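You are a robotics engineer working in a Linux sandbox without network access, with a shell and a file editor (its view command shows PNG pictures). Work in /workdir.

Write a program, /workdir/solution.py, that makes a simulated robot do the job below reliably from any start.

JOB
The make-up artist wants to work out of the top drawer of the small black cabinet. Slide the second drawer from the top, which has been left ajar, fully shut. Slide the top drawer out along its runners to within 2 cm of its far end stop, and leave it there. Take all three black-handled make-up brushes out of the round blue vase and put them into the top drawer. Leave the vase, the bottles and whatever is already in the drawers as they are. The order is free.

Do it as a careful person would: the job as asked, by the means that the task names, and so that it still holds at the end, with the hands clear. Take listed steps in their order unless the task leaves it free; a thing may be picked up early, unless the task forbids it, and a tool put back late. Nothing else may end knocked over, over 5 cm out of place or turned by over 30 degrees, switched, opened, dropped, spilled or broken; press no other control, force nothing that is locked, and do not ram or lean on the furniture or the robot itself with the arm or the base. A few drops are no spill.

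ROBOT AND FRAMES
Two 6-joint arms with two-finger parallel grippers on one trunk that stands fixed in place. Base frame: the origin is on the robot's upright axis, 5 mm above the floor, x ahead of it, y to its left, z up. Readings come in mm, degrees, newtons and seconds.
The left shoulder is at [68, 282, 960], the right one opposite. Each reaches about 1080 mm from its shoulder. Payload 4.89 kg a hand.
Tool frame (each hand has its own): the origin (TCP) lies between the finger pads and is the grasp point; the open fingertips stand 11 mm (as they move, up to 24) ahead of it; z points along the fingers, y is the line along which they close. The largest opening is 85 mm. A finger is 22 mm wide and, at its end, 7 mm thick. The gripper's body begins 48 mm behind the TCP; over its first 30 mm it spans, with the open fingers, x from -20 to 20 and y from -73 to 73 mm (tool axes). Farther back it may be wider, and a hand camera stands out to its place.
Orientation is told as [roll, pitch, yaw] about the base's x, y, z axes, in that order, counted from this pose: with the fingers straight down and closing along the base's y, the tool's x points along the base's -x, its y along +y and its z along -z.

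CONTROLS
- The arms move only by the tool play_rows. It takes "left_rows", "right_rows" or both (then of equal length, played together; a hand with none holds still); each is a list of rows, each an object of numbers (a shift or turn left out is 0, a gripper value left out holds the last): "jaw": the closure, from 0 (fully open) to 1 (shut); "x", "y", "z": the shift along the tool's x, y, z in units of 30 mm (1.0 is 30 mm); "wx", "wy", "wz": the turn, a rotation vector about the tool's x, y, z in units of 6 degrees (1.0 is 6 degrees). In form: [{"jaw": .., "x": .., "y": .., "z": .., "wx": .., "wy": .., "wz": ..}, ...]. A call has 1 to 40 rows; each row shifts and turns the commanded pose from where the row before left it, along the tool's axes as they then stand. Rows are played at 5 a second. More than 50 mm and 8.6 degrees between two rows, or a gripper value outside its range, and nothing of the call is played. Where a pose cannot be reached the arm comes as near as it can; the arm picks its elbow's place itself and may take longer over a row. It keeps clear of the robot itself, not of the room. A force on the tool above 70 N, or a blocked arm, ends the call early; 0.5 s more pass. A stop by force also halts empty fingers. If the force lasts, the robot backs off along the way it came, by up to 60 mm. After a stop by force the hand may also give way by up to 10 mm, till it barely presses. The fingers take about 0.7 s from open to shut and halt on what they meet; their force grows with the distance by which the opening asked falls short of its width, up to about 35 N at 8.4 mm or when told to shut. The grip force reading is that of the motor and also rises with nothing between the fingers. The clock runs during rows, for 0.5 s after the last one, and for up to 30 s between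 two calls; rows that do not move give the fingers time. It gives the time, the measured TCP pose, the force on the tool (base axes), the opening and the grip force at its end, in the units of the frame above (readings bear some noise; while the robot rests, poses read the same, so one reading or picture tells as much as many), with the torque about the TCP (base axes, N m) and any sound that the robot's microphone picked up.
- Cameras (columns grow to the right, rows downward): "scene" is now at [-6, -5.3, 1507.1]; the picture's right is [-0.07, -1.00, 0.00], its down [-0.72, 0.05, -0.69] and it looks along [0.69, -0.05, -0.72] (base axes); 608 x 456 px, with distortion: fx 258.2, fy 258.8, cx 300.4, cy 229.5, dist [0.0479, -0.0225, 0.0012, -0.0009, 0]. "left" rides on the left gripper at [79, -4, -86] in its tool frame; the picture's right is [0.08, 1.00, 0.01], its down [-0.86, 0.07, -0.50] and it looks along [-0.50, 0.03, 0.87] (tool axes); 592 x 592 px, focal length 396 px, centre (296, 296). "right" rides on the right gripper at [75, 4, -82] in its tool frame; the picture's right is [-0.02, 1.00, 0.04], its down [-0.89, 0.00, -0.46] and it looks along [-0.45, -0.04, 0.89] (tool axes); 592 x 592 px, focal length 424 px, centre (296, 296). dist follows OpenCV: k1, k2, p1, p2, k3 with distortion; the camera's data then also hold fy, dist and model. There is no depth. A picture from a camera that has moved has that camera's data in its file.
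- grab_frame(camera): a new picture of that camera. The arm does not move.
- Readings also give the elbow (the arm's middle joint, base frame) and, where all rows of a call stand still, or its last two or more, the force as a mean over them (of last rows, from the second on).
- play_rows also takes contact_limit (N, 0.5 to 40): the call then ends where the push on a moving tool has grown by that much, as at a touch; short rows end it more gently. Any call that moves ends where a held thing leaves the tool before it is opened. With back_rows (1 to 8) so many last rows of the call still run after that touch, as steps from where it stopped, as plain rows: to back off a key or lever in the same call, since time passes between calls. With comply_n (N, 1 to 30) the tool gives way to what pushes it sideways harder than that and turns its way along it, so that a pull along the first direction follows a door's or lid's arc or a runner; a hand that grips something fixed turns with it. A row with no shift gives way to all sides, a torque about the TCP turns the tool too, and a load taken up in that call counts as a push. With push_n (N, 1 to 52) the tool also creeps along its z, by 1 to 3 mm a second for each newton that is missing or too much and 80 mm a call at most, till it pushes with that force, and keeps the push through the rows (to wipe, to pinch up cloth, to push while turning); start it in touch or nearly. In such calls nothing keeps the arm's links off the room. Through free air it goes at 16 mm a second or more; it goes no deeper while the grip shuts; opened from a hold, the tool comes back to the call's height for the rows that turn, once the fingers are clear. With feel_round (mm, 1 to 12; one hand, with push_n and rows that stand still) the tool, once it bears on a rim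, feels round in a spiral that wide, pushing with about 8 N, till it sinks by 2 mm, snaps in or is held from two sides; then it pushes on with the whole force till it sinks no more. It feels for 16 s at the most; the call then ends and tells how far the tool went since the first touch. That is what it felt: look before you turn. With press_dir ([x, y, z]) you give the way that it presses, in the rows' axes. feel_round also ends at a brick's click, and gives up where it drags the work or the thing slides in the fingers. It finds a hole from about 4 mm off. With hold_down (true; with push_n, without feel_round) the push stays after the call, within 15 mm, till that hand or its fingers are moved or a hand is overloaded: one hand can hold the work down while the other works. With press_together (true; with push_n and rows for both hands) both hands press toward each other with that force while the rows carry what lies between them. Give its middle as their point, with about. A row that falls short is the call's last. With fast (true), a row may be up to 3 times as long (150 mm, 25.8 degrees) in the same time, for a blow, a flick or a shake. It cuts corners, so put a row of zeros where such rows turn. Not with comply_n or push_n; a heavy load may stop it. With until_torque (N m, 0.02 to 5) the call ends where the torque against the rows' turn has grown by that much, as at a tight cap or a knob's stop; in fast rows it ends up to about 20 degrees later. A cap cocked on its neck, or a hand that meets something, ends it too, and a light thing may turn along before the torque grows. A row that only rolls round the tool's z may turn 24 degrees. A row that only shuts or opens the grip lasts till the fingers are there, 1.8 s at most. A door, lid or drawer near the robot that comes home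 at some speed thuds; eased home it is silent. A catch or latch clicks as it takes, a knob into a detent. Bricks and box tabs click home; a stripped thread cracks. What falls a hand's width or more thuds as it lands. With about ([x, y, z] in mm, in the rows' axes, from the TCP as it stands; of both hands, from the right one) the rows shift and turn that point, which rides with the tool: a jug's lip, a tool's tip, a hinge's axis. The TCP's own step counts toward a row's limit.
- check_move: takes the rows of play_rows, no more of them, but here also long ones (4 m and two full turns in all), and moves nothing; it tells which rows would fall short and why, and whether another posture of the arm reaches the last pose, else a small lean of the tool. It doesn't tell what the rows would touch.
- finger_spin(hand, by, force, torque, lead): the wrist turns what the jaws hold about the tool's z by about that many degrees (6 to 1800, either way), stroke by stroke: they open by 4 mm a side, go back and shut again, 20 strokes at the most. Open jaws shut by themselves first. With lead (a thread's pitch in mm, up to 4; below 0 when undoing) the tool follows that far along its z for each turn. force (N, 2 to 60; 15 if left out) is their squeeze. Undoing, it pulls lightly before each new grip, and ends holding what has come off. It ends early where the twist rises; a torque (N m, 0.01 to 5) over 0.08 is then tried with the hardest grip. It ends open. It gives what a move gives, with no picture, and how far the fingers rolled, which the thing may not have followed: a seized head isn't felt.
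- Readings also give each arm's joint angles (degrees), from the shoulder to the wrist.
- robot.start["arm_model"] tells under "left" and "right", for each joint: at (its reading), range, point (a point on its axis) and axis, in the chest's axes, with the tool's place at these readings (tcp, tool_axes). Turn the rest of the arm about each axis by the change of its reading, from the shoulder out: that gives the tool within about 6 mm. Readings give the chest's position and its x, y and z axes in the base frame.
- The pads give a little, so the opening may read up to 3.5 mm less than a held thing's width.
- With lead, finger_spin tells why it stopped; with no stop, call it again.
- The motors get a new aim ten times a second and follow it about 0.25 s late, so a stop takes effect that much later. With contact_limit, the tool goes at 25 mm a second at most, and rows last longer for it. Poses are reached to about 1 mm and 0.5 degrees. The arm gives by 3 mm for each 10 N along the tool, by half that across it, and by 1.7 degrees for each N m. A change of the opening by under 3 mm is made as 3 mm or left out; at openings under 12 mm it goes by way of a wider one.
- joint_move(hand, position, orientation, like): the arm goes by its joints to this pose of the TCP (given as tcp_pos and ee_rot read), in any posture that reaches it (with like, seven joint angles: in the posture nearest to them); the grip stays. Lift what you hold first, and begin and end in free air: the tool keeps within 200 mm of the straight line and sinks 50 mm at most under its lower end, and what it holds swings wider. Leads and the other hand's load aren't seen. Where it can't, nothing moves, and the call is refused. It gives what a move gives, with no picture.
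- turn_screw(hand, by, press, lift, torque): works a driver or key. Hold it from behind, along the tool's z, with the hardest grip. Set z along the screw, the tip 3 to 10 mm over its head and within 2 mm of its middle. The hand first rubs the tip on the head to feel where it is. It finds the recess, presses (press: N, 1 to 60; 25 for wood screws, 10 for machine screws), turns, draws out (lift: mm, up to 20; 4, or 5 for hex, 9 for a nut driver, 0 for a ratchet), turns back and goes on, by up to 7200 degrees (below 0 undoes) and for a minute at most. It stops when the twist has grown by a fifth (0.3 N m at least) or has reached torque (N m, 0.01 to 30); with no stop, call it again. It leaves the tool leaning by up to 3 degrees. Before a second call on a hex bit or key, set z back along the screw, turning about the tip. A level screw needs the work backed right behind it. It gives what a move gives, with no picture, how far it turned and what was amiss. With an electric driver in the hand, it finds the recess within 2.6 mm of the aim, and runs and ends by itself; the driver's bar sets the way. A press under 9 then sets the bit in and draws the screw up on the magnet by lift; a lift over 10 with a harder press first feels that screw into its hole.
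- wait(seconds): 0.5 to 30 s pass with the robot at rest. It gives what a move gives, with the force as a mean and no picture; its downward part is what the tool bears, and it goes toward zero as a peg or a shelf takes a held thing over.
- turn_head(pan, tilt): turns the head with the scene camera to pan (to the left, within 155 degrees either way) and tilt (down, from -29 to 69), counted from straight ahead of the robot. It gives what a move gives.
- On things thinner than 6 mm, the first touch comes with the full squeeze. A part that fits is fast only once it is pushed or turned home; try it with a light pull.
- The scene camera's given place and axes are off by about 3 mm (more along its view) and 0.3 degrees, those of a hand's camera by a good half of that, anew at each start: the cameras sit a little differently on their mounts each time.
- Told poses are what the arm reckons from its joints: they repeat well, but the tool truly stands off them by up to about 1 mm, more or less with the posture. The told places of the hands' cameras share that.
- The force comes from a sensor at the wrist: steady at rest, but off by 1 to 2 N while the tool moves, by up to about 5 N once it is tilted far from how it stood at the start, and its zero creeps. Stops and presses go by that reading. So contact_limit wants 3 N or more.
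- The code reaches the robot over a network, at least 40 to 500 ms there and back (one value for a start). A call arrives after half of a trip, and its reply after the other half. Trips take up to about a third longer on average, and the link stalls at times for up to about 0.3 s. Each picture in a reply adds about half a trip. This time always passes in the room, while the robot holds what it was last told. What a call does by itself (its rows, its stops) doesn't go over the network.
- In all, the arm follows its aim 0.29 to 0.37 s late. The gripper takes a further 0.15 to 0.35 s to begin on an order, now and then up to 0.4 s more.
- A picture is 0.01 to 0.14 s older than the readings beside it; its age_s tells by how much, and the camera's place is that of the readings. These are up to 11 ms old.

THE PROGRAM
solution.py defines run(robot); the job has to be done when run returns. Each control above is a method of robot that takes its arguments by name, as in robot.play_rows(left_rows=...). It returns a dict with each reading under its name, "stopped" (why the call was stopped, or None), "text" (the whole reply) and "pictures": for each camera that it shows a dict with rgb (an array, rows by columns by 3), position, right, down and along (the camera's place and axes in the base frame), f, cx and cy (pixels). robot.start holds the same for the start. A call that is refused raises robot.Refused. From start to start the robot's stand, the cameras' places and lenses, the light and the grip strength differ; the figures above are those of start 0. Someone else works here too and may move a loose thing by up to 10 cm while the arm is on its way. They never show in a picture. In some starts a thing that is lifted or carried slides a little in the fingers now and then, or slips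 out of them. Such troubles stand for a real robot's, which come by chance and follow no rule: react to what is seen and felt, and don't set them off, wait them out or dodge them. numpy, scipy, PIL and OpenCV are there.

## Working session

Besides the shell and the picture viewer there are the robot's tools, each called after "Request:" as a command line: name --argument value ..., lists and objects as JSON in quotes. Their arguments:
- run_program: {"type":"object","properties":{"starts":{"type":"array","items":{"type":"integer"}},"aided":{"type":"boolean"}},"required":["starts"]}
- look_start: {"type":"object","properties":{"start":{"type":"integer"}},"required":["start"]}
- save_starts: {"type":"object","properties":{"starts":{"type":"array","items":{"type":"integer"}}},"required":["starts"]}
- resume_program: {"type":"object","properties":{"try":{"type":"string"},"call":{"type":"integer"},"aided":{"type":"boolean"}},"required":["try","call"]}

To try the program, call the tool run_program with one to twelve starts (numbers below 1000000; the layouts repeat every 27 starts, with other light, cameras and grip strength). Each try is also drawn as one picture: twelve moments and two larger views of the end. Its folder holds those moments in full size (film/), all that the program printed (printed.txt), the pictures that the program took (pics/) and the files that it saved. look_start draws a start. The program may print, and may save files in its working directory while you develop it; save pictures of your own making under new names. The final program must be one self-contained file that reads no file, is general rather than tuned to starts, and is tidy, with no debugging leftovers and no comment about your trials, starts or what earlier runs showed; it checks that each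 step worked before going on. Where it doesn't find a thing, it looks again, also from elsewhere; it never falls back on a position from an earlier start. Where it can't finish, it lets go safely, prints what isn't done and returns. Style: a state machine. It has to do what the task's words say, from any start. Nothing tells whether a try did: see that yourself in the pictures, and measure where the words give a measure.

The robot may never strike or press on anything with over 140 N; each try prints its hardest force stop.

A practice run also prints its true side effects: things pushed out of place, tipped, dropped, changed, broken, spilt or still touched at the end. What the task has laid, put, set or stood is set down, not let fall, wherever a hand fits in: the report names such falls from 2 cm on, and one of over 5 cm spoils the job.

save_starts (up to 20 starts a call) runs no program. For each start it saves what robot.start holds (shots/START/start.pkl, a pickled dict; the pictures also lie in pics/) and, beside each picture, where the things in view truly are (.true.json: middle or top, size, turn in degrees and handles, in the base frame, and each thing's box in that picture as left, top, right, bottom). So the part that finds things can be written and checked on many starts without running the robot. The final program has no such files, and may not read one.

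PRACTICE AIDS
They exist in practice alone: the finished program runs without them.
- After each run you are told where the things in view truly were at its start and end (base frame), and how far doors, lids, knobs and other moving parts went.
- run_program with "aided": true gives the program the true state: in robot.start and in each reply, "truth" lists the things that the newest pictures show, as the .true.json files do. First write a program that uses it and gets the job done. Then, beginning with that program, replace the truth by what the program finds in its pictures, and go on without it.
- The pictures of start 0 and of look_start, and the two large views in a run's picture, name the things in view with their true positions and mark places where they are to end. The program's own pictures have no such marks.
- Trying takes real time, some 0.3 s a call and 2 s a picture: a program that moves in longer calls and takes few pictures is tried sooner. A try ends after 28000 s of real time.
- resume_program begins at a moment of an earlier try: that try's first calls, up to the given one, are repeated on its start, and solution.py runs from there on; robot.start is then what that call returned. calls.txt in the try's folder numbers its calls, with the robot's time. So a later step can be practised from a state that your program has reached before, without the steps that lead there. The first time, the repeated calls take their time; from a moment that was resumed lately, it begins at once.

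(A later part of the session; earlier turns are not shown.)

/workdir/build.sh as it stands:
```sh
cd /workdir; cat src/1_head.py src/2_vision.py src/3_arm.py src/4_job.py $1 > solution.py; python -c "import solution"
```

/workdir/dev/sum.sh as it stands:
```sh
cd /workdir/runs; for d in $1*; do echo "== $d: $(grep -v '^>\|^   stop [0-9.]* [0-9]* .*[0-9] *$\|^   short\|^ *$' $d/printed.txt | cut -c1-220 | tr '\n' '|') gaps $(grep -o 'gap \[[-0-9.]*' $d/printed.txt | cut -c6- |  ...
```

Request:
run_program --starts '[136,146,162,163,165,166,167,168,170,172,174,175]'

```text
start 136: the program ran to its end; ended at 349 s after 256 calls; force stops 0; side effects: none; picture: runs/030_start136/film.png
truly, at the start (base frame, mm): black cabinet second drawer middle [777.0, 137.0, 526.0], slid to 97.4 (shut 0.0, open 300.0); black cabinet top drawer middle [874.0, 144.0, 715.0], slid to 0.0 (shut 0.0, open 300.0); make-up brush middle [800.0, -3.0, 941.0], turned -174.0 degrees; make-up brush middle [832.0, 19.0, 941.0], turned 66.0 degrees; make-up brush middle [835.0, -19.0, 941.0], turned -46.0 degrees; smoothing lotion bottle middle [775.0, 280.0, 964.0], turned 137.0 degrees; mousse bottle middle [752.0, -25.0, 926.0], turned -36.0 degrees; scalp tonic bottle middle [816.0, 131.0, 943.0], turned -50.0 degrees; globe vase middle [823.0, -1.0, 902.0], turned 6.0 degrees
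truly, at the end (base frame, mm): black cabinet second drawer middle [874.0, 144.0, 526.0], slid to 0.0 (shut 0.0, open 300.0); black cabinet top drawer middle [576.0, 124.0, 715.0], slid to 299.3 (shut 0.0, open 300.0); make-up brush middle [565.0, 146.0, 670.0], turned 33.0 degrees; inside of the black cabinet top drawer top [643.0, 129.0, 663.0], turned 4.0 degrees; make-up brush middle [575.0, 18.0, 670.0], turned -52.0 degrees; make-up brush middle [531.0, 103.0, 670.0], turned -162.0 degrees; smoothing lotion bottle middle [775.0, 280.0, 964.0], turned 137.0 degrees
truly, parts that move: black cabinet second drawer slides from 0 (shut) to 300 (open) mm: 97.4 at the start, 0 to 98 on the way, 0 at the end; black cabinet top drawer slides from 0 (shut) to 300 (open) mm: 0 at the start, 0 to 300 on the way, 299.3 at the end; black cabinet third drawer slides from 0 (shut) to 300 (open) mm: 0 at the start, 0 to 0 on the way, 0 at the end

start 146: the program ran to its end; ended at 462 s after 256 calls; force stops 0; side effects: none; picture: runs/030_start146/film.png
truly, at the start (base frame, mm): black cabinet second drawer middle [692.0, 24.0, 529.0], slid to 132.6 (shut 0.0, open 300.0); black cabinet top drawer middle [825.0, 15.0, 718.0], slid to 0.0 (shut 0.0, open 300.0); make-up brush middle [733.0, -131.0, 944.0], turned 165.0 degrees; make-up brush middle [770.0, -121.0, 944.0], turned 45.0 degrees; make-up brush middle [760.0, -158.0, 944.0], turned -75.0 degrees; smoothing lotion bottle middle [823.0, 148.0, 976.0], turned 64.0 degrees; scalp tonic bottle middle [749.0, 18.0, 944.0], turned -53.0 degrees; mousse bottle middle [683.0, -94.0, 929.0], turned -75.0 degrees; volume lotion bottle middle [838.0, -147.0, 986.0], turned -14.0 degrees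; globe vase middle [754.0, -136.0, 905.0], turned -15.0 degrees; texture lotion bottle middle [828.0, -46.0, 979.0], turned 0.0 degrees
truly, at the end (base frame, mm): black cabinet second drawer middle [825.0, 15.0, 529.0], slid to 0.0 (shut 0.0, open 300.0); black cabinet top drawer middle [526.0, 36.0, 718.0], slid to 298.9 (shut 0.0, open 300.0); make-up brush middle [572.0, 115.0, 673.0], turned -109.0 degrees; inside of the black cabinet top drawer top [594.0, 31.0, 665.0], turned -4.0 degrees; make-up brush middle [504.0, -41.0, 672.0], turned -136.0 degrees; make-up brush middle [515.0, 39.0, 673.0], turned 8.0 degrees
truly, parts that move: black cabinet second drawer slides from 0 (shut) to 300 (open) mm: 132.6 at the start, 0 to 133.7 on the way, 0 at the end; black cabinet top drawer slides from 0 (shut) to 300 (open) mm: 0 at the start, 0 to 300 on the way, 298.9 at the end; black cabinet third drawer slides from 0 (shut) to 300 (open) mm: 0 at the start, 0 to 0 on the way, 0 at the end

start 162: the program ran to its end; ended at 409 s after 283 calls; force stops 0; side effects: none; picture: runs/030_start162/film.png
truly, at the start (base frame, mm): black cabinet second drawer middle [778.0, 124.0, 523.0], slid to 96.2 (shut 0.0, open 300.0); black cabinet top drawer middle [875.0, 121.0, 712.0], slid to 0.0 (shut 0.0, open 300.0); make-up brush middle [783.0, -17.0, 938.0], turned -174.0 degrees; make-up brush middle [814.0, 5.0, 938.0], turned 66.0 degrees; make-up brush middle [818.0, -33.0, 938.0], turned -54.0 degrees; smoothing lotion bottle middle [829.0, 252.0, 958.0], turned 86.0 degrees; mousse bottle middle [737.0, -35.0, 924.0], turned -42.0 degrees; scalp tonic bottle middle [829.0, 112.0, 934.0], turned -52.0 degrees
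truly, at the end (base frame, mm): black cabinet second drawer middle [875.0, 121.0, 523.0], slid to 0.0 (shut 0.0, open 300.0); black cabinet top drawer middle [576.0, 130.0, 712.0], slid to 298.5 (shut 0.0, open 300.0); make-up brush middle [589.0, 53.0, 667.0], turned -106.0 degrees; inside of the black cabinet top drawer top [644.0, 128.0, 660.0], turned -2.0 degrees; make-up brush middle [586.0, 91.0, 667.0], turned -123.0 degrees
truly, parts that move: black cabinet second drawer slides from 0 (shut) to 300 (open) mm: 96.2 at the start, 0 to 96.8 on the way, 0 at the end; black cabinet top drawer slides from 0 (shut) to 300 (open) mm: 0 at the start, 0 to 299.9 on the way, 298.5 at the end; black cabinet third drawer slides from 0 (shut) to 300 (open) mm: 0 at the start, 0 to 0 on the way, 0 at the end

start 163: the program ran to its end; ended at 353 s after 256 calls; force stops 0; side effects: none; picture: runs/030_start163/film.png
truly, at the start (base frame, mm): black cabinet second drawer middle [777.0, 137.0, 526.0], slid to 97.4 (shut 0.0, open 300.0); black cabinet top drawer middle [874.0, 144.0, 715.0], slid to 0.0 (shut 0.0, open 300.0); make-up brush middle [800.0, -3.0, 941.0], turned -174.0 degrees; make-up brush middle [832.0, 19.0, 941.0], turned 66.0 degrees; make-up brush middle [835.0, -19.0, 941.0], turned -46.0 degrees; smoothing lotion bottle middle [775.0, 280.0, 964.0], turned 137.0 degrees; scalp tonic bottle middle [816.0, 131.0, 943.0], turned -50.0 degrees; mousse bottle middle [752.0, -25.0, 926.0], turned -36.0 degrees; gloss serum bottle middle [934.0, 162.0, 975.0], turned 50.0 degrees; texture lotion bottle middle [907.0, 67.0, 991.0], turned 35.0 degrees
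truly, at the end (base frame, mm): black cabinet second drawer middle [874.0, 144.0, 526.0], slid to 0.0 (shut 0.0, open 300.0); black cabinet top drawer middle [576.0, 124.0, 715.0], slid to 299.0 (shut 0.0, open 300.0); make-up brush middle [570.0, 144.0, 670.0], turned -162.0 degrees; inside of the black cabinet top drawer top [644.0, 129.0, 663.0], turned 4.0 degrees; make-up brush middle [568.0, 25.0, 670.0], turned -55.0 degrees; make-up brush middle [531.0, 103.0, 670.0], turned -163.0 degrees
truly, parts that move: black cabinet second drawer slides from 0 (shut) to 300 (open) mm: 97.4 at the start, 0 to 97.7 on the way, 0 at the end; black cabinet top drawer slides from 0 (shut) to 300 (open) mm: 0 at the start, 0 to 300 on the way, 299 at the end; black cabinet third drawer slides from 0 (shut) to 300 (open) mm: 0 at the start, 0 to 0 on the way, 0 at the end

start 165: the program ran to its end; ended at 364 s after 256 calls; force stops 0; side effects: none; picture: runs/030_start165/film.png
truly, at the start (base frame, mm): black cabinet second drawer middle [760.0, 150.0, 524.0], slid to 138.9 (shut 0.0, open 300.0); black cabinet top drawer middle [899.0, 155.0, 713.0], slid to 0.0 (shut 0.0, open 300.0); make-up brush middle [820.0, 1.0, 939.0], turned 179.0 degrees; make-up brush middle [853.0, 19.0, 939.0], turned 59.0 degrees; make-up brush middle [852.0, -19.0, 939.0], turned -61.0 degrees; mousse bottle middle [781.0, 45.0, 927.0], turned -58.0 degrees; smoothing lotion bottle middle [844.0, 292.0, 971.0], turned 143.0 degrees; globe vase middle [842.0, 1.0, 900.0], turned -1.0 degrees
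truly, at the end (base frame, mm): black cabinet second drawer middle [899.0, 155.0, 524.0], slid to 0.0 (shut 0.0, open 300.0); black cabinet top drawer middle [600.0, 144.0, 713.0], slid to 299.0 (shut 0.0, open 300.0); make-up brush middle [596.0, 243.0, 668.0], turned -60.0 degrees; inside of the black cabinet top drawer top [668.0, 147.0, 661.0], turned 2.0 degrees; make-up brush middle [659.0, 68.0, 668.0], turned 123.0 degrees; make-up brush middle [548.0, 123.0, 668.0], turned -164.0 degrees
truly, parts that move: black cabinet second drawer slides from 0 (shut) to 300 (open) mm: 138.9 at the start, 0 to 139.2 on the way, 0 at the end; black cabinet top drawer slides from 0 (shut) to 300 (open) mm: 0 at the start, 0 to 300 on the way, 299 at the end; black cabinet third drawer slides from 0 (shut) to 300 (open) mm: 0 at the start, 0 to 0 on the way, 0 at the end

start 166: the program ran to its end; ended at 371 s after 268 calls; force stops 0; side effects: none; picture: runs/030_start166/film.png
truly, at the start (base frame, mm): black cabinet second drawer middle [685.0, 214.0, 520.0], slid to 137.7 (shut 0.0, open 300.0); black cabinet top drawer middle [822.0, 231.0, 709.0], slid to 0.0 (shut 0.0, open 300.0); make-up brush middle [754.0, 86.0, 934.0], turned -164.0 degrees; make-up brush middle [789.0, 102.0, 934.0], turned 53.0 degrees; make-up brush middle [790.0, 68.0, 934.0], turned -38.0 degrees; mousse bottle middle [715.0, 37.0, 918.0], turned -35.0 degrees; smoothing lotion bottle middle [730.0, 285.0, 964.0], turned 68.0 degrees; globe vase middle [776.0, 84.0, 896.0], turned -6.0 degrees; volume lotion bottle middle [866.0, 75.0, 985.0], turned -3.0 degrees; scalp tonic bottle middle [797.0, 203.0, 933.0], turned -23.0 degrees; texture lotion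 bottle middle [877.0, 158.0, 980.0], turned -21.0 degrees; tea tree lotion bottle middle [936.0, 94.0, 935.0], turned 27.0 degrees
truly, at the end (base frame, mm): black cabinet second drawer middle [822.0, 231.0, 520.0], slid to 0.1 (shut 0.0, open 300.0); black cabinet top drawer middle [526.0, 195.0, 709.0], slid to 298.6 (shut 0.0, open 300.0); make-up brush middle [514.0, 176.0, 663.0], turned 171.0 degrees; inside of the black cabinet top drawer top [593.0, 203.0, 656.0], turned 7.0 degrees; make-up brush middle [443.0, 186.0, 663.0], turned 36.0 degrees; make-up brush middle [441.0, 268.0, 663.0], turned -145.0 degrees; smoothing lotion bottle middle [730.0, 285.0, 964.0], turned 68.0 degrees
truly, parts that move: black cabinet second drawer slides from 0 (shut) to 300 (open) mm: 137.7 at the start, 0.1 to 138.5 on the way, 0.1 at the end; black cabinet top drawer slides from 0 (shut) to 300 (open) mm: 0 at the start, 0 to 300 on the way, 298.6 at the end; black cabinet third drawer slides from 0 (shut) to 300 (open) mm: 0 at the start, 0 to 0 on the way, 0 at the end

start 167: the program ran to its end; ended at 361 s after 256 calls; force stops 0; side effects: none; picture: runs/030_start167/film.png
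truly, at the start (base frame, mm): black cabinet second drawer middle [689.0, 139.0, 537.0], slid to 128.1 (shut 0.0, open 300.0); black cabinet top drawer middle [817.0, 143.0, 726.0], slid to 0.0 (shut 0.0, open 300.0); make-up brush middle [737.0, -6.0, 951.0], turned -170.0 degrees; make-up brush middle [766.0, 19.0, 951.0], turned 70.0 degrees; make-up brush middle [776.0, -16.0, 951.0], turned -35.0 degrees; smoothing lotion bottle middle [721.0, 190.0, 982.0], turned 152.0 degrees; mousse bottle middle [693.0, -37.0, 936.0], turned -66.0 degrees; scalp tonic bottle middle [743.0, 119.0, 952.0], turned -60.0 degrees; globe vase middle [759.0, -2.0, 913.0], turned 10.0 degrees; volume lotion bottle middle [846.0, -6.0, 994.0], turned 6.0 degrees; texture lotion bottle middle [848.0, 116.0, 995.0], turned 12.0 degrees
truly, at the end (base frame, mm): black cabinet second drawer middle [817.0, 143.0, 537.0], slid to 0.0 (shut 0.0, open 300.0); black cabinet top drawer middle [518.0, 133.0, 726.0], slid to 299.1 (shut 0.0, open 300.0); make-up brush middle [535.0, 57.0, 680.0], turned -88.0 degrees; inside of the black cabinet top drawer top [585.0, 136.0, 673.0], turned 2.0 degrees; make-up brush middle [528.0, 217.0, 680.0], turned 92.0 degrees; smoothing lotion bottle middle [721.0, 190.0, 982.0], turned 152.0 degrees
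truly, parts that move: black cabinet second drawer slides from 0 (shut) to 300 (open) mm: 128.1 at the start, 0 to 128.2 on the way, 0 at the end; black cabinet top drawer slides from 0 (shut) to 300 (open) mm: 0 at the start, 0 to 300 on the way, 299.1 at the end; black cabinet third drawer slides from 0 (shut) to 300 (open) mm: 0 at the start, 0 to 0 on the way, 0 at the end

start 168: the program ran to its end; ended at 430 s after 265 calls; force stops 0; side effects: none; picture: runs/030_start168/film.png
truly, at the start (base frame, mm): black cabinet second drawer middle [711.0, 164.0, 523.0], slid to 103.6 (shut 0.0, open 300.0); black cabinet top drawer middle [814.0, 174.0, 712.0], slid to 0.0 (shut 0.0, open 300.0); make-up brush middle [747.0, 18.0, 937.0], turned -167.0 degrees; make-up brush middle [776.0, 44.0, 937.0], turned 73.0 degrees; make-up brush middle [784.0, 7.0, 937.0], turned -47.0 degrees; smoothing lotion bottle middle [703.0, 275.0, 968.0], turned 73.0 degrees; scalp tonic bottle middle [719.0, 124.0, 936.0], turned -33.0 degrees; mousse bottle middle [698.0, 2.0, 924.0], turned -34.0 degrees; texture lotion bottle middle [830.0, 147.0, 982.0], turned 20.0 degrees; globe vase middle [769.0, 23.0, 899.0], turned 13.0 degrees; hair rinse bottle middle [964.0, 268.0, 998.0], turned 89.0 degrees; volume lotion bottle middle [855.0, 17.0, 985.0], turned -4.0 degrees; gloss serum bottle middle [942.0, 145.0, 966.0], turned 97.0 degrees
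truly, at the end (base frame, mm): black cabinet second drawer middle [814.0, 174.0, 523.0], slid to 0.0 (shut 0.0, open 300.0); black cabinet top drawer middle [517.0, 144.0, 712.0], slid to 298.3 (shut 0.0, open 300.0); inside of the black cabinet top drawer top [585.0, 151.0, 659.0], turned 6.0 degrees; make-up brush middle [537.0, 158.0, 666.0], turned -154.0 degrees; smoothing lotion bottle middle [703.0, 275.0, 968.0], turned 73.0 degrees
truly, parts that move: black cabinet second drawer slides from 0 (shut) to 300 (open) mm: 103.6 at the start, 0 to 104.3 on the way, 0 at the end; black cabinet top drawer slides from 0 (shut) to 300 (open) mm: 0 at the start, 0 to 299.9 on the way, 298.3 at the end; black cabinet third drawer slides from 0 (shut) to 300 (open) mm: 0 at the start, 0 to 0 on the way, 0 at the end

start 170: the program ran to its end; ended at 386 s after 259 calls; force stops 0; side effects: none; picture: runs/030_start170/film.png
truly, at the start (base frame, mm): black cabinet second drawer middle [740.0, 117.0, 536.0], slid to 106.5 (shut 0.0, open 300.0); black cabinet top drawer middle [847.0, 121.0, 725.0], slid to 0.0 (shut 0.0, open 300.0); make-up brush middle [768.0, -32.0, 950.0], turned 162.0 degrees; make-up brush middle [801.0, -12.0, 950.0], turned 62.0 degrees; make-up brush middle [802.0, -50.0, 950.0], turned -67.0 degrees; mousse bottle middle [719.0, -44.0, 939.0], turned -38.0 degrees; smoothing lotion bottle middle [803.0, 198.0, 978.0], turned 87.0 degrees; globe vase middle [790.0, -31.0, 912.0], turned 2.0 degrees; volume lotion bottle middle [877.0, -38.0, 996.0], turned -8.0 degrees; texture lotion bottle middle [850.0, 48.0, 990.0], turned 12.0 degrees; scalp tonic bottle middle [837.0, 126.0, 948.0], turned -27.0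 degrees
truly, at the end (base frame, mm): black cabinet second drawer middle [847.0, 121.0, 536.0], slid to 0.0 (shut 0.0, open 300.0); black cabinet top drawer middle [547.0, 111.0, 725.0], slid to 299.7 (shut 0.0, open 300.0); make-up brush middle [456.0, 16.0, 679.0], turned -24.0 degrees; inside of the black cabinet top drawer top [615.0, 113.0, 672.0], turned 2.0 degrees; make-up brush middle [487.0, 5.0, 679.0], turned 146.0 degrees; make-up brush middle [546.0, 68.0, 679.0], turned -123.0 degrees
truly, parts that move: black cabinet second drawer slides from 0 (shut) to 300 (open) mm: 106.5 at the start, 0 to 107.1 on the way, 0 at the end; black cabinet top drawer slides from 0 (shut) to 300 (open) mm: 0 at the start, 0 to 300 on the way, 299.7 at the end; black cabinet third drawer slides from 0 (shut) to 300 (open) mm: 0 at the start, 0 to 0 on the way, 0 at the end

start 172: the program ran to its end; ended at 380 s after 258 calls; force stops 0; side effects: none; picture: runs/030_start172/film.png
truly, at the start (base frame, mm): black cabinet second drawer middle [738.0, 111.0, 525.0], slid to 108.2 (shut 0.0, open 300.0); black cabinet top drawer middle [847.0, 112.0, 715.0], slid to 0.0 (shut 0.0, open 300.0); make-up brush middle [767.0, -51.0, 940.0], turned -163.0 degrees; make-up brush middle [793.0, -23.0, 940.0], turned 76.0 degrees; make-up brush middle [804.0, -60.0, 940.0], turned -43.0 degrees; mousse bottle middle [721.0, -5.0, 924.0], turned -42.0 degrees; globe vase middle [788.0, -45.0, 901.0], turned 17.0 degrees; smoothing lotion bottle middle [761.0, 186.0, 971.0], turned 43.0 degrees; volume lotion bottle middle [874.0, -47.0, 988.0], turned -9.0 degrees; scalp tonic bottle middle [803.0, 121.0, 942.0], turned -44.0 degrees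; texture lotion bottle middle [901.0, 40.0, 986.0], turned 28.0 degrees; tea tree lotion bottle middle [946.0, -17.0, 940.0], turned 2.0 degrees
truly, at the end (base frame, mm): black cabinet second drawer middle [847.0, 112.0, 525.0], slid to 0.0 (shut 0.0, open 300.0); black cabinet top drawer middle [547.0, 108.0, 715.0], slid to 299.5 (shut 0.0, open 300.0); make-up brush middle [521.0, 113.0, 669.0], turned -11.0 degrees; inside of the black cabinet top drawer top [615.0, 109.0, 662.0], turned 1.0 degrees; make-up brush middle [574.0, 31.0, 669.0], turned -105.0 degrees; make-up brush middle [562.0, 172.0, 669.0], turned -14.0 degrees
truly, parts that move: black cabinet second drawer slides from 0 (shut) to 300 (open) mm: 108.2 at the start, 0 to 108.8 on the way, 0 at the end; black cabinet top drawer slides from 0 (shut) to 300 (open) mm: 0 at the start, 0 to 300 on the way, 299.5 at the end; black cabinet third drawer slides from 0 (shut) to 300 (open) mm: 0 at the start, 0 to 0 on the way, 0 at the end

start 174: the program ran to its end; ended at 358 s after 268 calls; force stops 0; side effects: none; picture: runs/030_start174/film.png
truly, at the start (base frame, mm): black cabinet second drawer middle [691.0, 147.0, 533.0], slid to 138.1 (shut 0.0, open 300.0); black cabinet top drawer middle [829.0, 147.0, 723.0], slid to 0.0 (shut 0.0, open 300.0); make-up brush middle [744.0, 8.0, 948.0], turned -179.0 degrees; make-up brush middle [777.0, 28.0, 948.0], turned 49.0 degrees; make-up brush middle [778.0, -10.0, 948.0], turned -59.0 degrees; smoothing lotion bottle middle [777.0, 272.0, 975.0], turned 40.0 degrees; scalp tonic bottle middle [748.0, 128.0, 949.0], turned -14.0 degrees; mousse bottle middle [718.0, -48.0, 935.0], turned -28.0 degrees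; globe vase middle [766.0, 8.0, 909.0], turned 1.0 degrees; volume lotion bottle middle [854.0, -13.0, 986.0], turned -10.0 degrees; texture lotion bottle middle [868.0, 66.0, 993.0], turned 5.0 degrees; gloss serum bottle middle [906.0, 131.0, 983.0], turned 43.0 degrees
truly, at the end (base frame, mm): black cabinet second drawer middle [829.0, 147.0, 533.0], slid to 0.0 (shut 0.0, open 300.0); black cabinet top drawer middle [529.0, 147.0, 723.0], slid to 299.6 (shut 0.0, open 300.0); make-up brush middle [513.0, 150.0, 677.0], turned -4.0 degrees; inside of the black cabinet top drawer top [597.0, 147.0, 670.0], turned 0.0 degrees; make-up brush middle [475.0, 94.0, 677.0], turned 14.0 degrees; make-up brush middle [533.0, 26.0, 677.0], turned 116.0 degrees
truly, parts that move: black cabinet second drawer slides from 0 (shut) to 300 (open) mm: 138.1 at the start, 0 to 138.6 on the way, 0 at the end; black cabinet top drawer slides from 0 (shut) to 300 (open) mm: 0 at the start, 0 to 300 on the way, 299.6 at the end; black cabinet third drawer slides from 0 (shut) to 300 (open) mm: 0 at the start, 0 to 0 on the way, 0 at the end

start 175: the program ran to its end; ended at 410 s after 283 calls; force stops 0; side effects: none; picture: runs/030_start175/film.png
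truly, at the start (base frame, mm): black cabinet second drawer middle [728.0, 126.0, 522.0], slid to 142.1 (shut 0.0, open 300.0); black cabinet top drawer middle [870.0, 120.0, 711.0], slid to 0.0 (shut 0.0, open 300.0); make-up brush middle [779.0, -26.0, 937.0], turned 177.0 degrees; make-up brush middle [813.0, -9.0, 937.0], turned 57.0 degrees; make-up brush middle [811.0, -47.0, 937.0], turned -63.0 degrees; smoothing lotion bottle middle [776.0, 267.0, 965.0], turned 69.0 degrees; mousse bottle middle [729.0, -34.0, 926.0], turned -43.0 degrees; globe vase middle [801.0, -27.0, 898.0], turned -3.0 degrees; scalp tonic bottle middle [844.0, 114.0, 941.0], turned -45.0 degrees
truly, at the end (base frame, mm): black cabinet second drawer middle [869.0, 120.0, 522.0], slid to 0.2 (shut 0.0, open 300.0); black cabinet top drawer middle [570.0, 133.0, 711.0], slid to 299.6 (shut 0.0, open 300.0); make-up brush middle [587.0, 213.0, 666.0], turned -94.0 degrees; inside of the black cabinet top drawer top [638.0, 130.0, 658.0], turned -3.0 degrees; make-up brush middle [562.0, 36.0, 666.0], turned 61.0 degrees; make-up brush middle [567.0, 112.0, 666.0], turned -128.0 degrees
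truly, parts that move: black cabinet second drawer slides from 0 (shut) to 300 (open) mm: 142.1 at the start, 0.2 to 142.3 on the way, 0.2 at the end; black cabinet top drawer slides from 0 (shut) to 300 (open) mm: 0 at the start, 0 to 300 on the way, 299.6 at the end; black cabinet third drawer slides from 0 (shut) to 300 (open) mm: 0 at the start, 0 to 0 on the way, 0 at the end
```

```bash
cd /workdir && b=$(ls runs | tail -1 | cut -c1-3); sh dev/sum.sh $b; for d in runs/$b*; do echo $d $(grep '> survey_drawer' $d/printed.txt | tail -1 | sed 's/.*laid//'); done
```

```text
== 030_start136: Done.| gaps 14.4 9.3 11.9  short 24.7 24.8 27.6  limits 20 20 4 4 4 
== 030_start146: Done.| gaps 14.2 13.7 13.9  short 23.6 23.8 10.4  limits 20 20 4 4 4 
== 030_start162: Done.| gaps 14.3 6.5 12.4  short 24.6 25.4 26.8  limits 20 20 4 4 4 
== 030_start163: Done.| gaps 14.4 8. 14.2  short 24.3 24.3 28.3  limits 20 20 4 4 4 
== 030_start165: Done.| gaps 13.1 13.8 14.  short 23.8 23.4 23.2  limits 20 20 4 4 4 
== 030_start166: Done.| gaps 12.8 13.7 14.3  short 24.7 24.4 25.2  limits 20 20 4 4 4 
== 030_start167: Done.| gaps 14.1 10.2 14.6  short 24.0 23.9 23.8  limits 20 20 4 4 4 
== 030_start168: Done.| gaps 12.9 10.2 13.7  short 23.3 26.4 25.4  limits 20 20 4 4 4 
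== 030_start170: Done.| gaps 13.8 7.6 6.6  short 23.6 23.4 35.7 35.6  limits 20 20 30 4 4 4 8 
== 030_start172: Done.| gaps 14.4 15.3 14.7  short 24.6 25.9 24.6  limits 20 20 30 4 4 4 
== 030_start174:    SOUND 45.4 thud|Done.| gaps 13.6 14.8 14.  short 24.1 27.4 26.0  limits 20 20 4 4 4 
== 030_start175: Done.| gaps 14.7 7.4 14.4  short 24.2 25.8 24.2  limits 20 20 30 4 4 4 
runs/030_start136 [564. 144.1 670.7] [574.2 16.2 670.9] [529.8 103.5 668.9]
runs/030_start146 [514.6 38.1 674.5] [571.8 114.3 675.1] [503.2 -41.7 674.2]
runs/030_start162 [586.8 90.9 668. ] [516.4 210.3 668.2] [589.7 53.5 668.5]
runs/030_start163 [569.8 143.9 671. ] [530.9 103.4 670.4] [568.9 25.1 670.3]
runs/030_start165 [550.7 122.3 670.7] [599.5 243.5 667.3] [660.8 68.9 668.1]
runs/030_start166 [513. 175.6 663.9] [441.7 186.6 663. ] [440. 267.9 663.8]
runs/030_start167 [440.5 131. 680.9] [528.8 218.6 681. ] [534.4 52.5 681.9]
runs/030_start168 [534.6 155.9 668. ] [448.3 56.9 668. ] [426.1 229.4 668. ]
runs/030_start170 [545.9 66.8 681. ] [486.6 3.9 680.1] [454.8 14.9 680.5]
runs/030_start172 [521.4 112.5 667.9] [562.1 171.2 669.6] [574.5 31.1 669.6]
runs/030_start174 [513.1 149.8 676.9] [474.9 93.8 678. ] [531.6 28.6 675.6]
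runs/030_start175 [567.8 111.3 666.2] [587.5 211.1 667.6] [563.9 33.3 667. ]
```

```bash
cd /workdir; sh build.sh; grep -n 'trace\|truth\|open(\|pickle\|print(' solution.py; grep -n '#' solution.py | cut -c1-150; wc -l solution.py; md5sum solution.py
```

```text
1005:                print(f"{self.state}: {setback}")
1018:        print("Not done: " + "; ".join(undone) if undone else "Done.")
1037:                print(f"a brush has slipped out of the {arm.side} hand")
1099:    def confirm_top_open(self):
1170:        self.confirm_top_open()
1266:        self.confirm_top_open()
19:# The cabinet's build, in its own frame; a box is its ranges in x, y and z.
32:FRONT_EDGES = ((-5, 68, 0), (5, 68, 0), (33, 170, 74), (52, 170, 74))       # x, half the length, z
33:HEADROOM = 350          # kept free over the top until its bottles have been seen
35:# Round things as (place along the axis, radius).
38:STEM_PROFILE = np.array([(0, 5.0), (71, 4.0)])      # what shows of a brush that stands on its bristles
39:FERRULE = 30            # the middle of a brush's metal band, along its axis
42:LINK_RADIUS = 66        # the arm's links, with a margin
43:PINCH_Z = 17            # where along the tool's z a brush is held
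44:BAR_Z = 12              # where along the tool's z a handle is held
49:CATCH_PULL = 26         # the arm gives, so a pull this long on a held drawer comes to about 60 N
52:Brush = namedtuple("Brush", "centre axis")      # the axis points to the bristles
53:Solid = namedtuple("Solid", "foot profile")     # an upright round thing
60:# ------------------------------------------------------------------ geometry
276:# -------------------------------------------------------------------- seeing
278:# Where an outline is looked for: sides as a part of the profile plus a share of it,
279:# rims as (corner of the profile, angle from the side that faces the camera).
637:# ----------------------------------------------------------------- the robot
671:        self.load = None        # the brush between the fingers, in the tool's frame
844:# ------------------------------------------------------------------ planning
847:STANDOFF = 70           # the straight run up to a brush
848:DESCENT = 130           # the straight way down into the drawer
849:OVERRUN = 24            # how far under its expected height the ground is still felt for
850:LYING, UPRIGHT = 0.5, 0.96      # bounds on the upward part of a brush's axis; between them it leans
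960:# ------------------------------------------------------------------- the job
962:# Places to look from, as (azimuth in the cabinet's frame, elevation, distance); later ones are spares.
971:# state: (the state to resume at after a setback, how many setbacks it may have, where to go after that)
1020:    # What several states need
1084:                if stopped and to and cabinet.out[level] + gone < 10:       # its catch holds the drawer shut
1108:            for limit, early in ((4, 5), (8, 16)):      # the firmer push levels a brush that hangs askew
1124:    # The states
1154:        if beyond > 8:          # the top drawer, which gave the origin, is itself out by that much
1178:        cores = [Solid(foot, profile - (0, 6)) for foot, profile in self.jars]      # a brush may touch a jar
1275 solution.py
25d29706747ce84203b861b077b3bf12  solution.py
```

Request:
run_program --starts '[14,15,16,17,18,19,20,21,22,23,24]'

```text
start 14: the program ran to its end; ended at 398 s after 267 calls; force stops 0; side effects: none; picture: runs/031_start14/film.png
truly, at the start (base frame, mm): black cabinet second drawer middle [775.0, 159.0, 534.0], slid to 120.0 (shut 0.0, open 300.0); black cabinet top drawer middle [895.0, 160.0, 723.0], slid to 0.0 (shut 0.0, open 300.0); make-up brush middle [813.0, 19.0, 949.0], turned 171.0 degrees; inside of the black cabinet top drawer top [962.0, 161.0, 670.0], turned 1.0 degrees; make-up brush middle [849.0, 32.0, 949.0], turned 51.0 degrees; make-up brush middle [843.0, -5.0, 949.0], turned -69.0 degrees; mousse bottle middle [764.0, -2.0, 931.0], turned -39.0 degrees; globe vase middle [835.0, 15.0, 910.0], turned -9.0 degrees; volume lotion bottle middle [923.0, -16.0, 987.0], turned -29.0 degrees; smoothing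 lotion bottle middle [838.0, 301.0, 976.0], turned 113.0 degrees; scalp tonic bottle middle [856.0, 130.0, 947.0], turned -69.0 degrees
truly, at the end (base frame, mm): black cabinet second drawer middle [895.0, 160.0, 534.0], slid to 0.0 (shut 0.0, open 300.0); black cabinet top drawer middle [595.0, 156.0, 723.0], slid to 299.7 (shut 0.0, open 300.0); make-up brush middle [520.0, 253.0, 678.0], turned -150.0 degrees; inside of the black cabinet top drawer top [663.0, 157.0, 670.0], turned 1.0 degrees; make-up brush middle [519.0, 58.0, 678.0], turned 13.0 degrees; make-up brush middle [592.0, 120.0, 678.0], turned 42.0 degrees
truly, parts that move: black cabinet second drawer slides from 0 (shut) to 300 (open) mm: 120 at the start, -0 to 120.1 on the way, 0 at the end; black cabinet top drawer slides from 0 (shut) to 300 (open) mm: 0 at the start, 0 to 300 on the way, 299.7 at the end; black cabinet third drawer slides from 0 (shut) to 300 (open) mm: 0 at the start, 0 to 0 on the way, 0 at the end
Done.

start 15: the program ran to its end; ended at 351 s after 267 calls; force stops 0; side effects: none; picture: runs/031_start15/film.png
truly, at the start (base frame, mm): black cabinet second drawer middle [714.0, 186.0, 526.0], slid to 98.7 (shut 0.0, open 300.0); black cabinet top drawer middle [813.0, 194.0, 716.0], slid to 0.0 (shut 0.0, open 300.0); make-up brush middle [739.0, 44.0, 941.0], turned -165.0 degrees; make-up brush middle [766.0, 71.0, 941.0], turned 68.0 degrees; make-up brush middle [776.0, 34.0, 941.0], turned -45.0 degrees; smoothing lotion bottle middle [716.0, 277.0, 969.0], turned 71.0 degrees; mousse bottle middle [692.0, 73.0, 927.0], turned -8.0 degrees; globe vase middle [761.0, 49.0, 902.0], turned 15.0 degrees
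truly, at the end (base frame, mm): black cabinet second drawer middle [813.0, 194.0, 526.0], slid to 0.0 (shut 0.0, open 300.0); black cabinet top drawer middle [514.0, 171.0, 716.0], slid to 299.2 (shut 0.0, open 300.0); make-up brush middle [519.0, 253.0, 670.0], turned -85.0 degrees; inside of the black cabinet top drawer top [582.0, 176.0, 663.0], turned 4.0 degrees; make-up brush middle [458.0, 104.0, 670.0], turned 25.0 degrees; make-up brush middle [514.0, 115.0, 670.0], turned 49.0 degrees; smoothing lotion bottle middle [716.0, 277.0, 969.0], turned 71.0 degrees
truly, parts that move: black cabinet second drawer slides from 0 (shut) to 300 (open) mm: 98.7 at the start, -0 to 99.4 on the way, 0 at the end; black cabinet top drawer slides from 0 (shut) to 300 (open) mm: 0 at the start, 0 to 300 on the way, 299.2 at the end; black cabinet third drawer slides from 0 (shut) to 300 (open) mm: 0 at the start, 0 to 0 on the way, 0 at the end
Done.

start 16: the program ran to its end; ended at 397 s after 256 calls; force stops 0; side effects: none; picture: runs/031_start16/film.png
truly, at the start (base frame, mm): black cabinet second drawer middle [721.0, 55.0, 536.0], slid to 112.0 (shut 0.0, open 300.0); black cabinet top drawer middle [833.0, 46.0, 725.0], slid to 0.0 (shut 0.0, open 300.0); make-up brush middle [737.0, -115.0, 951.0], turned -170.0 degrees; make-up brush middle [766.0, -91.0, 951.0], turned 70.0 degrees; make-up brush middle [773.0, -128.0, 951.0], turned -50.0 degrees; mousse bottle middle [687.0, -102.0, 937.0], turned -45.0 degrees; smoothing lotion bottle middle [792.0, 131.0, 981.0], turned 52.0 degrees; globe vase middle [759.0, -111.0, 912.0], turned 10.0 degrees; volume lotion bottle middle [846.0, -106.0, 997.0], turned -10.0 degrees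; scalp tonic bottle middle [817.0, 57.0, 946.0], turned 20.0 degrees
truly, at the end (base frame, mm): black cabinet second drawer middle [833.0, 46.0, 536.0], slid to 0.0 (shut 0.0, open 300.0); black cabinet top drawer middle [535.0, 71.0, 725.0], slid to 298.8 (shut 0.0, open 300.0); make-up brush middle [526.0, -3.0, 680.0], turned -96.0 degrees; inside of the black cabinet top drawer top [603.0, 65.0, 673.0], turned -5.0 degrees; make-up brush middle [600.0, 145.0, 680.0], turned 73.0 degrees; make-up brush middle [525.0, 95.0, 680.0], turned 7.0 degrees
truly, parts that move: black cabinet second drawer slides from 0 (shut) to 300 (open) mm: 112 at the start, 0 to 112.5 on the way, 0 at the end; black cabinet top drawer slides from 0 (shut) to 300 (open) mm: 0 at the start, 0 to 300 on the way, 298.8 at the end; black cabinet third drawer slides from 0 (shut) to 300 (open) mm: 0 at the start, 0 to 0 on the way, 0 at the end
Done.

start 17: the program ran to its end; ended at 352 s after 256 calls; force stops 0; side effects: none; picture: runs/031_start17/film.png
truly, at the start (base frame, mm): black cabinet second drawer middle [755.0, 86.0, 519.0], slid to 101.8 (shut 0.0, open 300.0); black cabinet top drawer middle [857.0, 84.0, 709.0], slid to 0.0 (shut 0.0, open 300.0); make-up brush middle [769.0, -61.0, 934.0], turned -156.0 degrees; make-up brush middle [798.0, -36.0, 934.0], turned 71.0 degrees; make-up brush middle [805.0, -74.0, 934.0], turned -45.0 degrees; smoothing lotion bottle middle [816.0, 169.0, 953.0], turned 53.0 degrees; mousse bottle middle [728.0, -16.0, 919.0], turned -38.0 degrees; scalp tonic bottle middle [801.0, 53.0, 928.0], turned -33.0 degrees; globe vase middle [791.0, -57.0, 895.0], turned 11.0 degrees; texture lotion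 bottle middle [891.0, 94.0, 975.0], turned -11.0 degrees; volume lotion bottle middle [888.0, -44.0, 983.0], turned -29.0 degrees
truly, at the end (base frame, mm): black cabinet second drawer middle [857.0, 84.0, 519.0], slid to 0.0 (shut 0.0, open 300.0); black cabinet top drawer middle [558.0, 90.0, 709.0], slid to 298.6 (shut 0.0, open 300.0); make-up brush middle [569.0, 13.0, 663.0], turned -106.0 degrees; inside of the black cabinet top drawer top [626.0, 89.0, 656.0], turned -1.0 degrees; make-up brush middle [587.0, 171.0, 663.0], turned -105.0 degrees; make-up brush middle [557.0, 91.0, 663.0], turned 24.0 degrees
truly, parts that move: black cabinet second drawer slides from 0 (shut) to 300 (open) mm: 101.8 at the start, -0 to 102 on the way, 0 at the end; black cabinet top drawer slides from 0 (shut) to 300 (open) mm: 0 at the start, 0 to 300 on the way, 298.6 at the end; black cabinet third drawer slides from 0 (shut) to 300 (open) mm: 0 at the start, 0 to 0 on the way, 0 at the end
Done.

start 18: the program ran to its end; ended at 360 s after 256 calls; force stops 0; side effects: none; picture: runs/031_start18/film.png
truly, at the start (base frame, mm): black cabinet second drawer middle [747.0, 29.0, 536.0], slid to 106.1 (shut 0.0, open 300.0); black cabinet top drawer middle [852.0, 18.0, 725.0], slid to 0.0 (shut 0.0, open 300.0); make-up brush middle [754.0, -123.0, 951.0], turned 174.0 degrees; make-up brush middle [789.0, -108.0, 951.0], turned 54.0 degrees; make-up brush middle [785.0, -145.0, 951.0], turned -66.0 degrees; mousse bottle middle [704.0, -128.0, 938.0], turned -46.0 degrees; smoothing lotion bottle middle [803.0, 171.0, 978.0], turned 145.0 degrees; volume lotion bottle middle [882.0, -161.0, 998.0], turned -35.0 degrees;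 globe vase middle [776.0, -125.0, 912.0], turned -6.0 degrees; scalp tonic bottle middle [814.0, -7.0, 955.0], turned -59.0 degrees; texture lotion bottle middle [867.0, -83.0, 989.0], turned 24.0 degrees; gloss serum bottle middle [908.0, 29.0, 983.0], turned 8.0 degrees; tea tree lotion bottle middle [938.0, -106.0, 949.0], turned -21.0 degrees
truly, at the end (base frame, mm): black cabinet second drawer middle [852.0, 18.0, 536.0], slid to 0.0 (shut 0.0, open 300.0); black cabinet top drawer middle [555.0, 48.0, 725.0], slid to 298.8 (shut 0.0, open 300.0); make-up brush middle [606.0, 127.0, 680.0], turned -112.0 degrees; inside of the black cabinet top drawer top [622.0, 41.0, 673.0], turned -6.0 degrees; make-up brush middle [530.0, -28.0, 679.0], turned 58.0 degrees; make-up brush middle [547.0, 54.0, 680.0], turned 7.0 degrees
truly, parts that move: black cabinet second drawer slides from 0 (shut) to 300 (open) mm: 106.1 at the start, 0 to 106.5 on the way, 0 at the end; black cabinet top drawer slides from 0 (shut) to 300 (open) mm: 0 at the start, 0 to 300 on the way, 298.8 at the end; black cabinet third drawer slides from 0 (shut) to 300 (open) mm: 0 at the start, 0 to 0 on the way, 0 at the end
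Done.

start 19: the program ran to its end; ended at 541 s after 392 calls; force stops 0; side effects: styling product tipped; styling product was pushed out of place; styling product was dropped, not set down; picture: runs/031_start19/film.png
truly, at the start (base frame, mm): black cabinet second drawer middle [719.0, 7.0, 520.0], slid to 120.0 (shut 0.0, open 300.0); black cabinet top drawer middle [839.0, -2.0, 709.0], slid to 0.0 (shut 0.0, open 300.0); make-up brush middle [743.0, -145.0, 935.0], turned 165.0 degrees; make-up brush middle [780.0, -136.0, 935.0], turned 45.0 degrees; make-up brush middle [770.0, -172.0, 935.0], turned -75.0 degrees; mousse bottle middle [693.0, -151.0, 925.0], turned -45.0 degrees; globe vase middle [764.0, -151.0, 896.0], turned -15.0 degrees; volume lotion bottle middle [851.0, -164.0, 977.0], turned -15.0 degrees; scalp tonic bottle middle [747.0, -35.0, 935.0], turned -51.0 degrees; texture lotion bottle middle [830.0, -74.0, 977.0], turned -7.0 degrees; tea tree lotion bottle middle [935.0, -143.0, 929.0], turned 53.0 degrees; smoothing lotion bottle middle [805.0, 64.0, 964.0], turned 137.0 degrees; gloss serum bottle middle [967.0, -40.0, 957.0], turned 89.0 degrees; hair primer bottle middle [1012.0, -169.0, 940.0], turned 65.0 degrees
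truly, at the end (base frame, mm): black cabinet second drawer middle [839.0, -2.0, 520.0], slid to 0.0 (shut 0.0, open 300.0); black cabinet top drawer middle [541.0, 22.0, 709.0], slid to 298.7 (shut 0.0, open 300.0); make-up brush middle [515.0, -144.0, 664.0], turned 81.0 degrees; inside of the black cabinet top drawer top [608.0, 16.0, 656.0], turned -5.0 degrees; make-up brush middle [557.0, 63.0, 664.0], turned 150.0 degrees; make-up brush middle [498.0, 49.0, 664.0], turned -52.0 degrees
truly, parts that move: black cabinet second drawer slides from 0 (shut) to 300 (open) mm: 120 at the start, 0 to 120.4 on the way, 0 at the end; black cabinet top drawer slides from 0 (shut) to 300 (open) mm: 0 at the start, 0 to 300 on the way, 298.7 at the end; black cabinet third drawer slides from 0 (shut) to 300 (open) mm: 0 at the start, 0 to 0 on the way, 0 at the end
survey_vase: things on the top are not where they were seen
search: a brush is neither in the vase, nor in the drawer, nor on the top
search: a brush is neither in the vase, nor in the drawer, nor on the top
search: a brush is neither in the vase, nor in the drawer, nor on the top
Not done: 1 of the brushes not seen in the top drawer

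start 20: the program ran to its end; ended at 407 s after 260 calls; force stops 0; side effects: none; picture: runs/031_start20/film.png
truly, at the start (base frame, mm): black cabinet second drawer middle [729.0, 79.0, 538.0], slid to 120.0 (shut 0.0, open 300.0); black cabinet top drawer middle [849.0, 73.0, 727.0], slid to 0.0 (shut 0.0, open 300.0); make-up brush middle [757.0, -68.0, 952.0], turned -177.0 degrees; make-up brush middle [790.0, -47.0, 952.0], turned 63.0 degrees; make-up brush middle [792.0, -85.0, 952.0], turned -57.0 degrees; mousse bottle middle [708.0, -80.0, 934.0], turned -43.0 degrees; globe vase middle [780.0, -67.0, 914.0], turned 3.0 degrees; smoothing lotion bottle middle [823.0, 223.0, 980.0], turned 146.0 degrees; volume lotion bottle middle [877.0, -94.0, 1004.0], turned -18.0 degrees; scalp tonic bottle middle [772.0, 55.0, 949.0], turned 12.0 degrees
truly, at the end (base frame, mm): black cabinet second drawer middle [849.0, 73.0, 538.0], slid to 0.0 (shut 0.0, open 300.0); black cabinet top drawer middle [550.0, 89.0, 727.0], slid to 299.2 (shut 0.0, open 300.0); make-up brush middle [567.0, 172.0, 681.0], turned -94.0 degrees; inside of the black cabinet top drawer top [618.0, 85.0, 674.0], turned -3.0 degrees; make-up brush middle [524.0, -11.0, 681.0], turned 59.0 degrees; make-up brush middle [545.0, 32.0, 681.0], turned 37.0 degrees
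truly, parts that move: black cabinet second drawer slides from 0 (shut) to 300 (open) mm: 120 at the start, 0 to 120.4 on the way, 0 at the end; black cabinet top drawer slides from 0 (shut) to 300 (open) mm: 0 at the start, 0 to 300 on the way, 299.2 at the end; black cabinet third drawer slides from 0 (shut) to 300 (open) mm: 0 at the start, 0 to 0 on the way, 0 at the end
Done.

start 21: the program ran to its end; ended at 409 s after 283 calls; force stops 0; side effects: none; picture: runs/031_start21/film.png
truly, at the start (base frame, mm): black cabinet second drawer middle [763.0, 73.0, 535.0], slid to 131.8 (shut 0.0, open 300.0); black cabinet top drawer middle [895.0, 66.0, 724.0], slid to 0.0 (shut 0.0, open 300.0); make-up brush middle [801.0, -60.0, 950.0], turned 159.0 degrees; make-up brush middle [839.0, -54.0, 950.0], turned 39.0 degrees; make-up brush middle [830.0, -89.0, 950.0], turned -45.0 degrees; mousse bottle middle [756.0, -105.0, 938.0], turned -49.0 degrees; globe vase middle [822.0, -68.0, 911.0], turned -21.0 degrees; smoothing lotion bottle middle [793.0, 142.0, 979.0], turned 77.0 degrees; volume lotion bottle middle [911.0, -95.0, 990.0], turned -13.0 degrees; scalp tonic bottle middle [832.0, 29.0, 948.0], turned -58.0 degrees; texture lotion bottle middle [906.0, 3.0, 996.0], turned 12.0 degrees; tea tree lotion bottle middle [980.0, -68.0, 951.0], turned -21.0 degrees
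truly, at the end (base frame, mm): black cabinet second drawer middle [895.0, 66.0, 535.0], slid to 0.0 (shut 0.0, open 300.0); black cabinet top drawer middle [596.0, 83.0, 724.0], slid to 299.7 (shut 0.0, open 300.0); make-up brush middle [524.0, 187.0, 679.0], turned -157.0 degrees; inside of the black cabinet top drawer top [663.0, 79.0, 672.0], turned -3.0 degrees; make-up brush middle [515.0, -10.0, 679.0], turned 145.0 degrees; make-up brush middle [591.0, 43.0, 679.0], turned 39.0 degrees
truly, parts that move: black cabinet second drawer slides from 0 (shut) to 300 (open) mm: 131.8 at the start, 0 to 132.1 on the way, 0 at the end; black cabinet top drawer slides from 0 (shut) to 300 (open) mm: 0 at the start, 0 to 300 on the way, 299.7 at the end; black cabinet third drawer slides from 0 (shut) to 300 (open) mm: 0 at the start, 0 to 0 on the way, 0 at the end
Done.

start 22: the program ran to its end; ended at 380 s after 285 calls; force stops 0; side effects: none; picture: runs/031_start22/film.png
truly, at the start (base frame, mm): black cabinet second drawer middle [716.0, 87.0, 536.0], slid to 140.2 (shut 0.0, open 300.0); black cabinet top drawer middle [855.0, 72.0, 726.0], slid to 0.0 (shut 0.0, open 300.0); make-up brush middle [757.0, -64.0, 951.0], turned -167.0 degrees; make-up brush middle [794.0, -52.0, 951.0], turned 47.0 degrees; make-up brush middle [785.0, -89.0, 951.0], turned -73.0 degrees; smoothing lotion bottle middle [776.0, 227.0, 977.0], turned 34.0 degrees; mousse bottle middle [707.0, -73.0, 940.0], turned -46.0 degrees; globe vase middle [779.0, -68.0, 912.0], turned -13.0 degrees; volume lotion bottle middle [864.0, -90.0, 998.0], turned -16.0 degrees; scalp tonic bottle middle [835.0, 79.0, 947.0], turned -85.0 degrees; texture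 lotion bottle middle [856.0, -3.0, 993.0], turned -46.0 degrees; gloss serum bottle middle [930.0, 89.0, 980.0], turned -28.0 degrees
truly, at the end (base frame, mm): black cabinet second drawer middle [855.0, 72.0, 536.0], slid to -0.0 (shut 0.0, open 300.0); black cabinet top drawer middle [557.0, 103.0, 726.0], slid to 300.0 (shut 0.0, open 300.0); make-up brush middle [527.0, 184.0, 680.0], turned -119.0 degrees; inside of the black cabinet top drawer top [624.0, 96.0, 673.0], turned -6.0 degrees; make-up brush middle [476.0, 12.0, 680.0], turned 144.0 degrees; make-up brush middle [543.0, 80.0, 680.0], turned -137.0 degrees
truly, parts that move: black cabinet second drawer slides from 0 (shut) to 300 (open) mm: 140.2 at the start, -0 to 140.7 on the way, -0 at the end; black cabinet top drawer slides from 0 (shut) to 300 (open) mm: 0 at the start, 0 to 300 on the way, 300 at the end; black cabinet third drawer slides from 0 (shut) to 300 (open) mm: 0 at the start, 0 to 0 on the way, 0 at the end
Done.

start 23: the program ran to its end; ended at 355 s after 266 calls; force stops 0; side effects: none; picture: runs/031_start23/film.png
truly, at the start (base frame, mm): black cabinet second drawer middle [764.0, 99.0, 536.0], slid to 120.0 (shut 0.0, open 300.0); black cabinet top drawer middle [884.0, 89.0, 725.0], slid to 0.0 (shut 0.0, open 300.0); make-up brush middle [789.0, -49.0, 951.0], turned -177.0 degrees; make-up brush middle [822.0, -28.0, 951.0], turned 63.0 degrees; make-up brush middle [824.0, -66.0, 951.0], turned -57.0 degrees; mousse bottle middle [739.0, -38.0, 935.0], turned -55.0 degrees; smoothing lotion bottle middle [836.0, 253.0, 974.0], turned 40.0 degrees
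truly, at the end (base frame, mm): black cabinet second drawer middle [884.0, 89.0, 536.0], slid to 0.0 (shut 0.0, open 300.0); black cabinet top drawer middle [586.0, 112.0, 725.0], slid to 299.3 (shut 0.0, open 300.0); make-up brush middle [604.0, 194.0, 680.0], turned -95.0 degrees; inside of the black cabinet top drawer top [653.0, 107.0, 673.0], turned -4.0 degrees; make-up brush middle [635.0, 31.0, 680.0], turned -89.0 degrees
truly, parts that move: black cabinet second drawer slides from 0 (shut) to 300 (open) mm: 120 at the start, -0 to 120.1 on the way, 0 at the end; black cabinet top drawer slides from 0 (shut) to 300 (open) mm: 0 at the start, 0 to 300 on the way, 299.3 at the end; black cabinet third drawer slides from 0 (shut) to 300 (open) mm: 0 at the start, 0 to 0 on the way, 0 at the end
Done.

start 24: the program ran to its end; ended at 368 s after 256 calls; force stops 0; side effects: none; picture: runs/031_start24/film.png
truly, at the start (base frame, mm): black cabinet second drawer middle [788.0, 211.0, 525.0], slid to 102.9 (shut 0.0, open 300.0); black cabinet top drawer middle [890.0, 220.0, 715.0], slid to 0.0 (shut 0.0, open 300.0); make-up brush middle [816.0, 73.0, 940.0], turned -173.0 degrees; inside of the black cabinet top drawer top [958.0, 225.0, 662.0], turned 5.0 degrees; make-up brush middle [847.0, 96.0, 940.0], turned 64.0 degrees; make-up brush middle [852.0, 58.0, 940.0], turned -53.0 degrees; smoothing lotion bottle middle [786.0, 307.0, 961.0], turned 64.0 degrees; scalp tonic bottle middle [827.0, 187.0, 934.0], turned -38.0 degrees; texture lotion bottle middle [899.0, 198.0, 990.0], turned 50.0 degrees; hair rinse bottle middle [1002.0, 319.0, 1000.0], turned 82.0 degrees
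truly, at the end (base frame, mm): black cabinet second drawer middle [890.0, 220.0, 525.0], slid to 0.0 (shut 0.0, open 300.0); black cabinet top drawer middle [592.0, 195.0, 715.0], slid to 299.5 (shut 0.0, open 300.0); make-up brush middle [598.0, 279.0, 669.0], turned -86.0 degrees; inside of the black cabinet top drawer top [659.0, 201.0, 662.0], turned 5.0 degrees; make-up brush middle [656.0, 125.0, 669.0], turned -79.0 degrees
truly, parts that move: black cabinet second drawer slides from 0 (shut) to 300 (open) mm: 102.9 at the start, -0 to 103.1 on the way, 0 at the end; black cabinet top drawer slides from 0 (shut) to 300 (open) mm: 0 at the start, 0 to 300 on the way, 299.5 at the end; black cabinet third drawer slides from 0 (shut) to 300 (open) mm: 0 at the start, 0 to 0 on the way, 0 at the end
Done.
```

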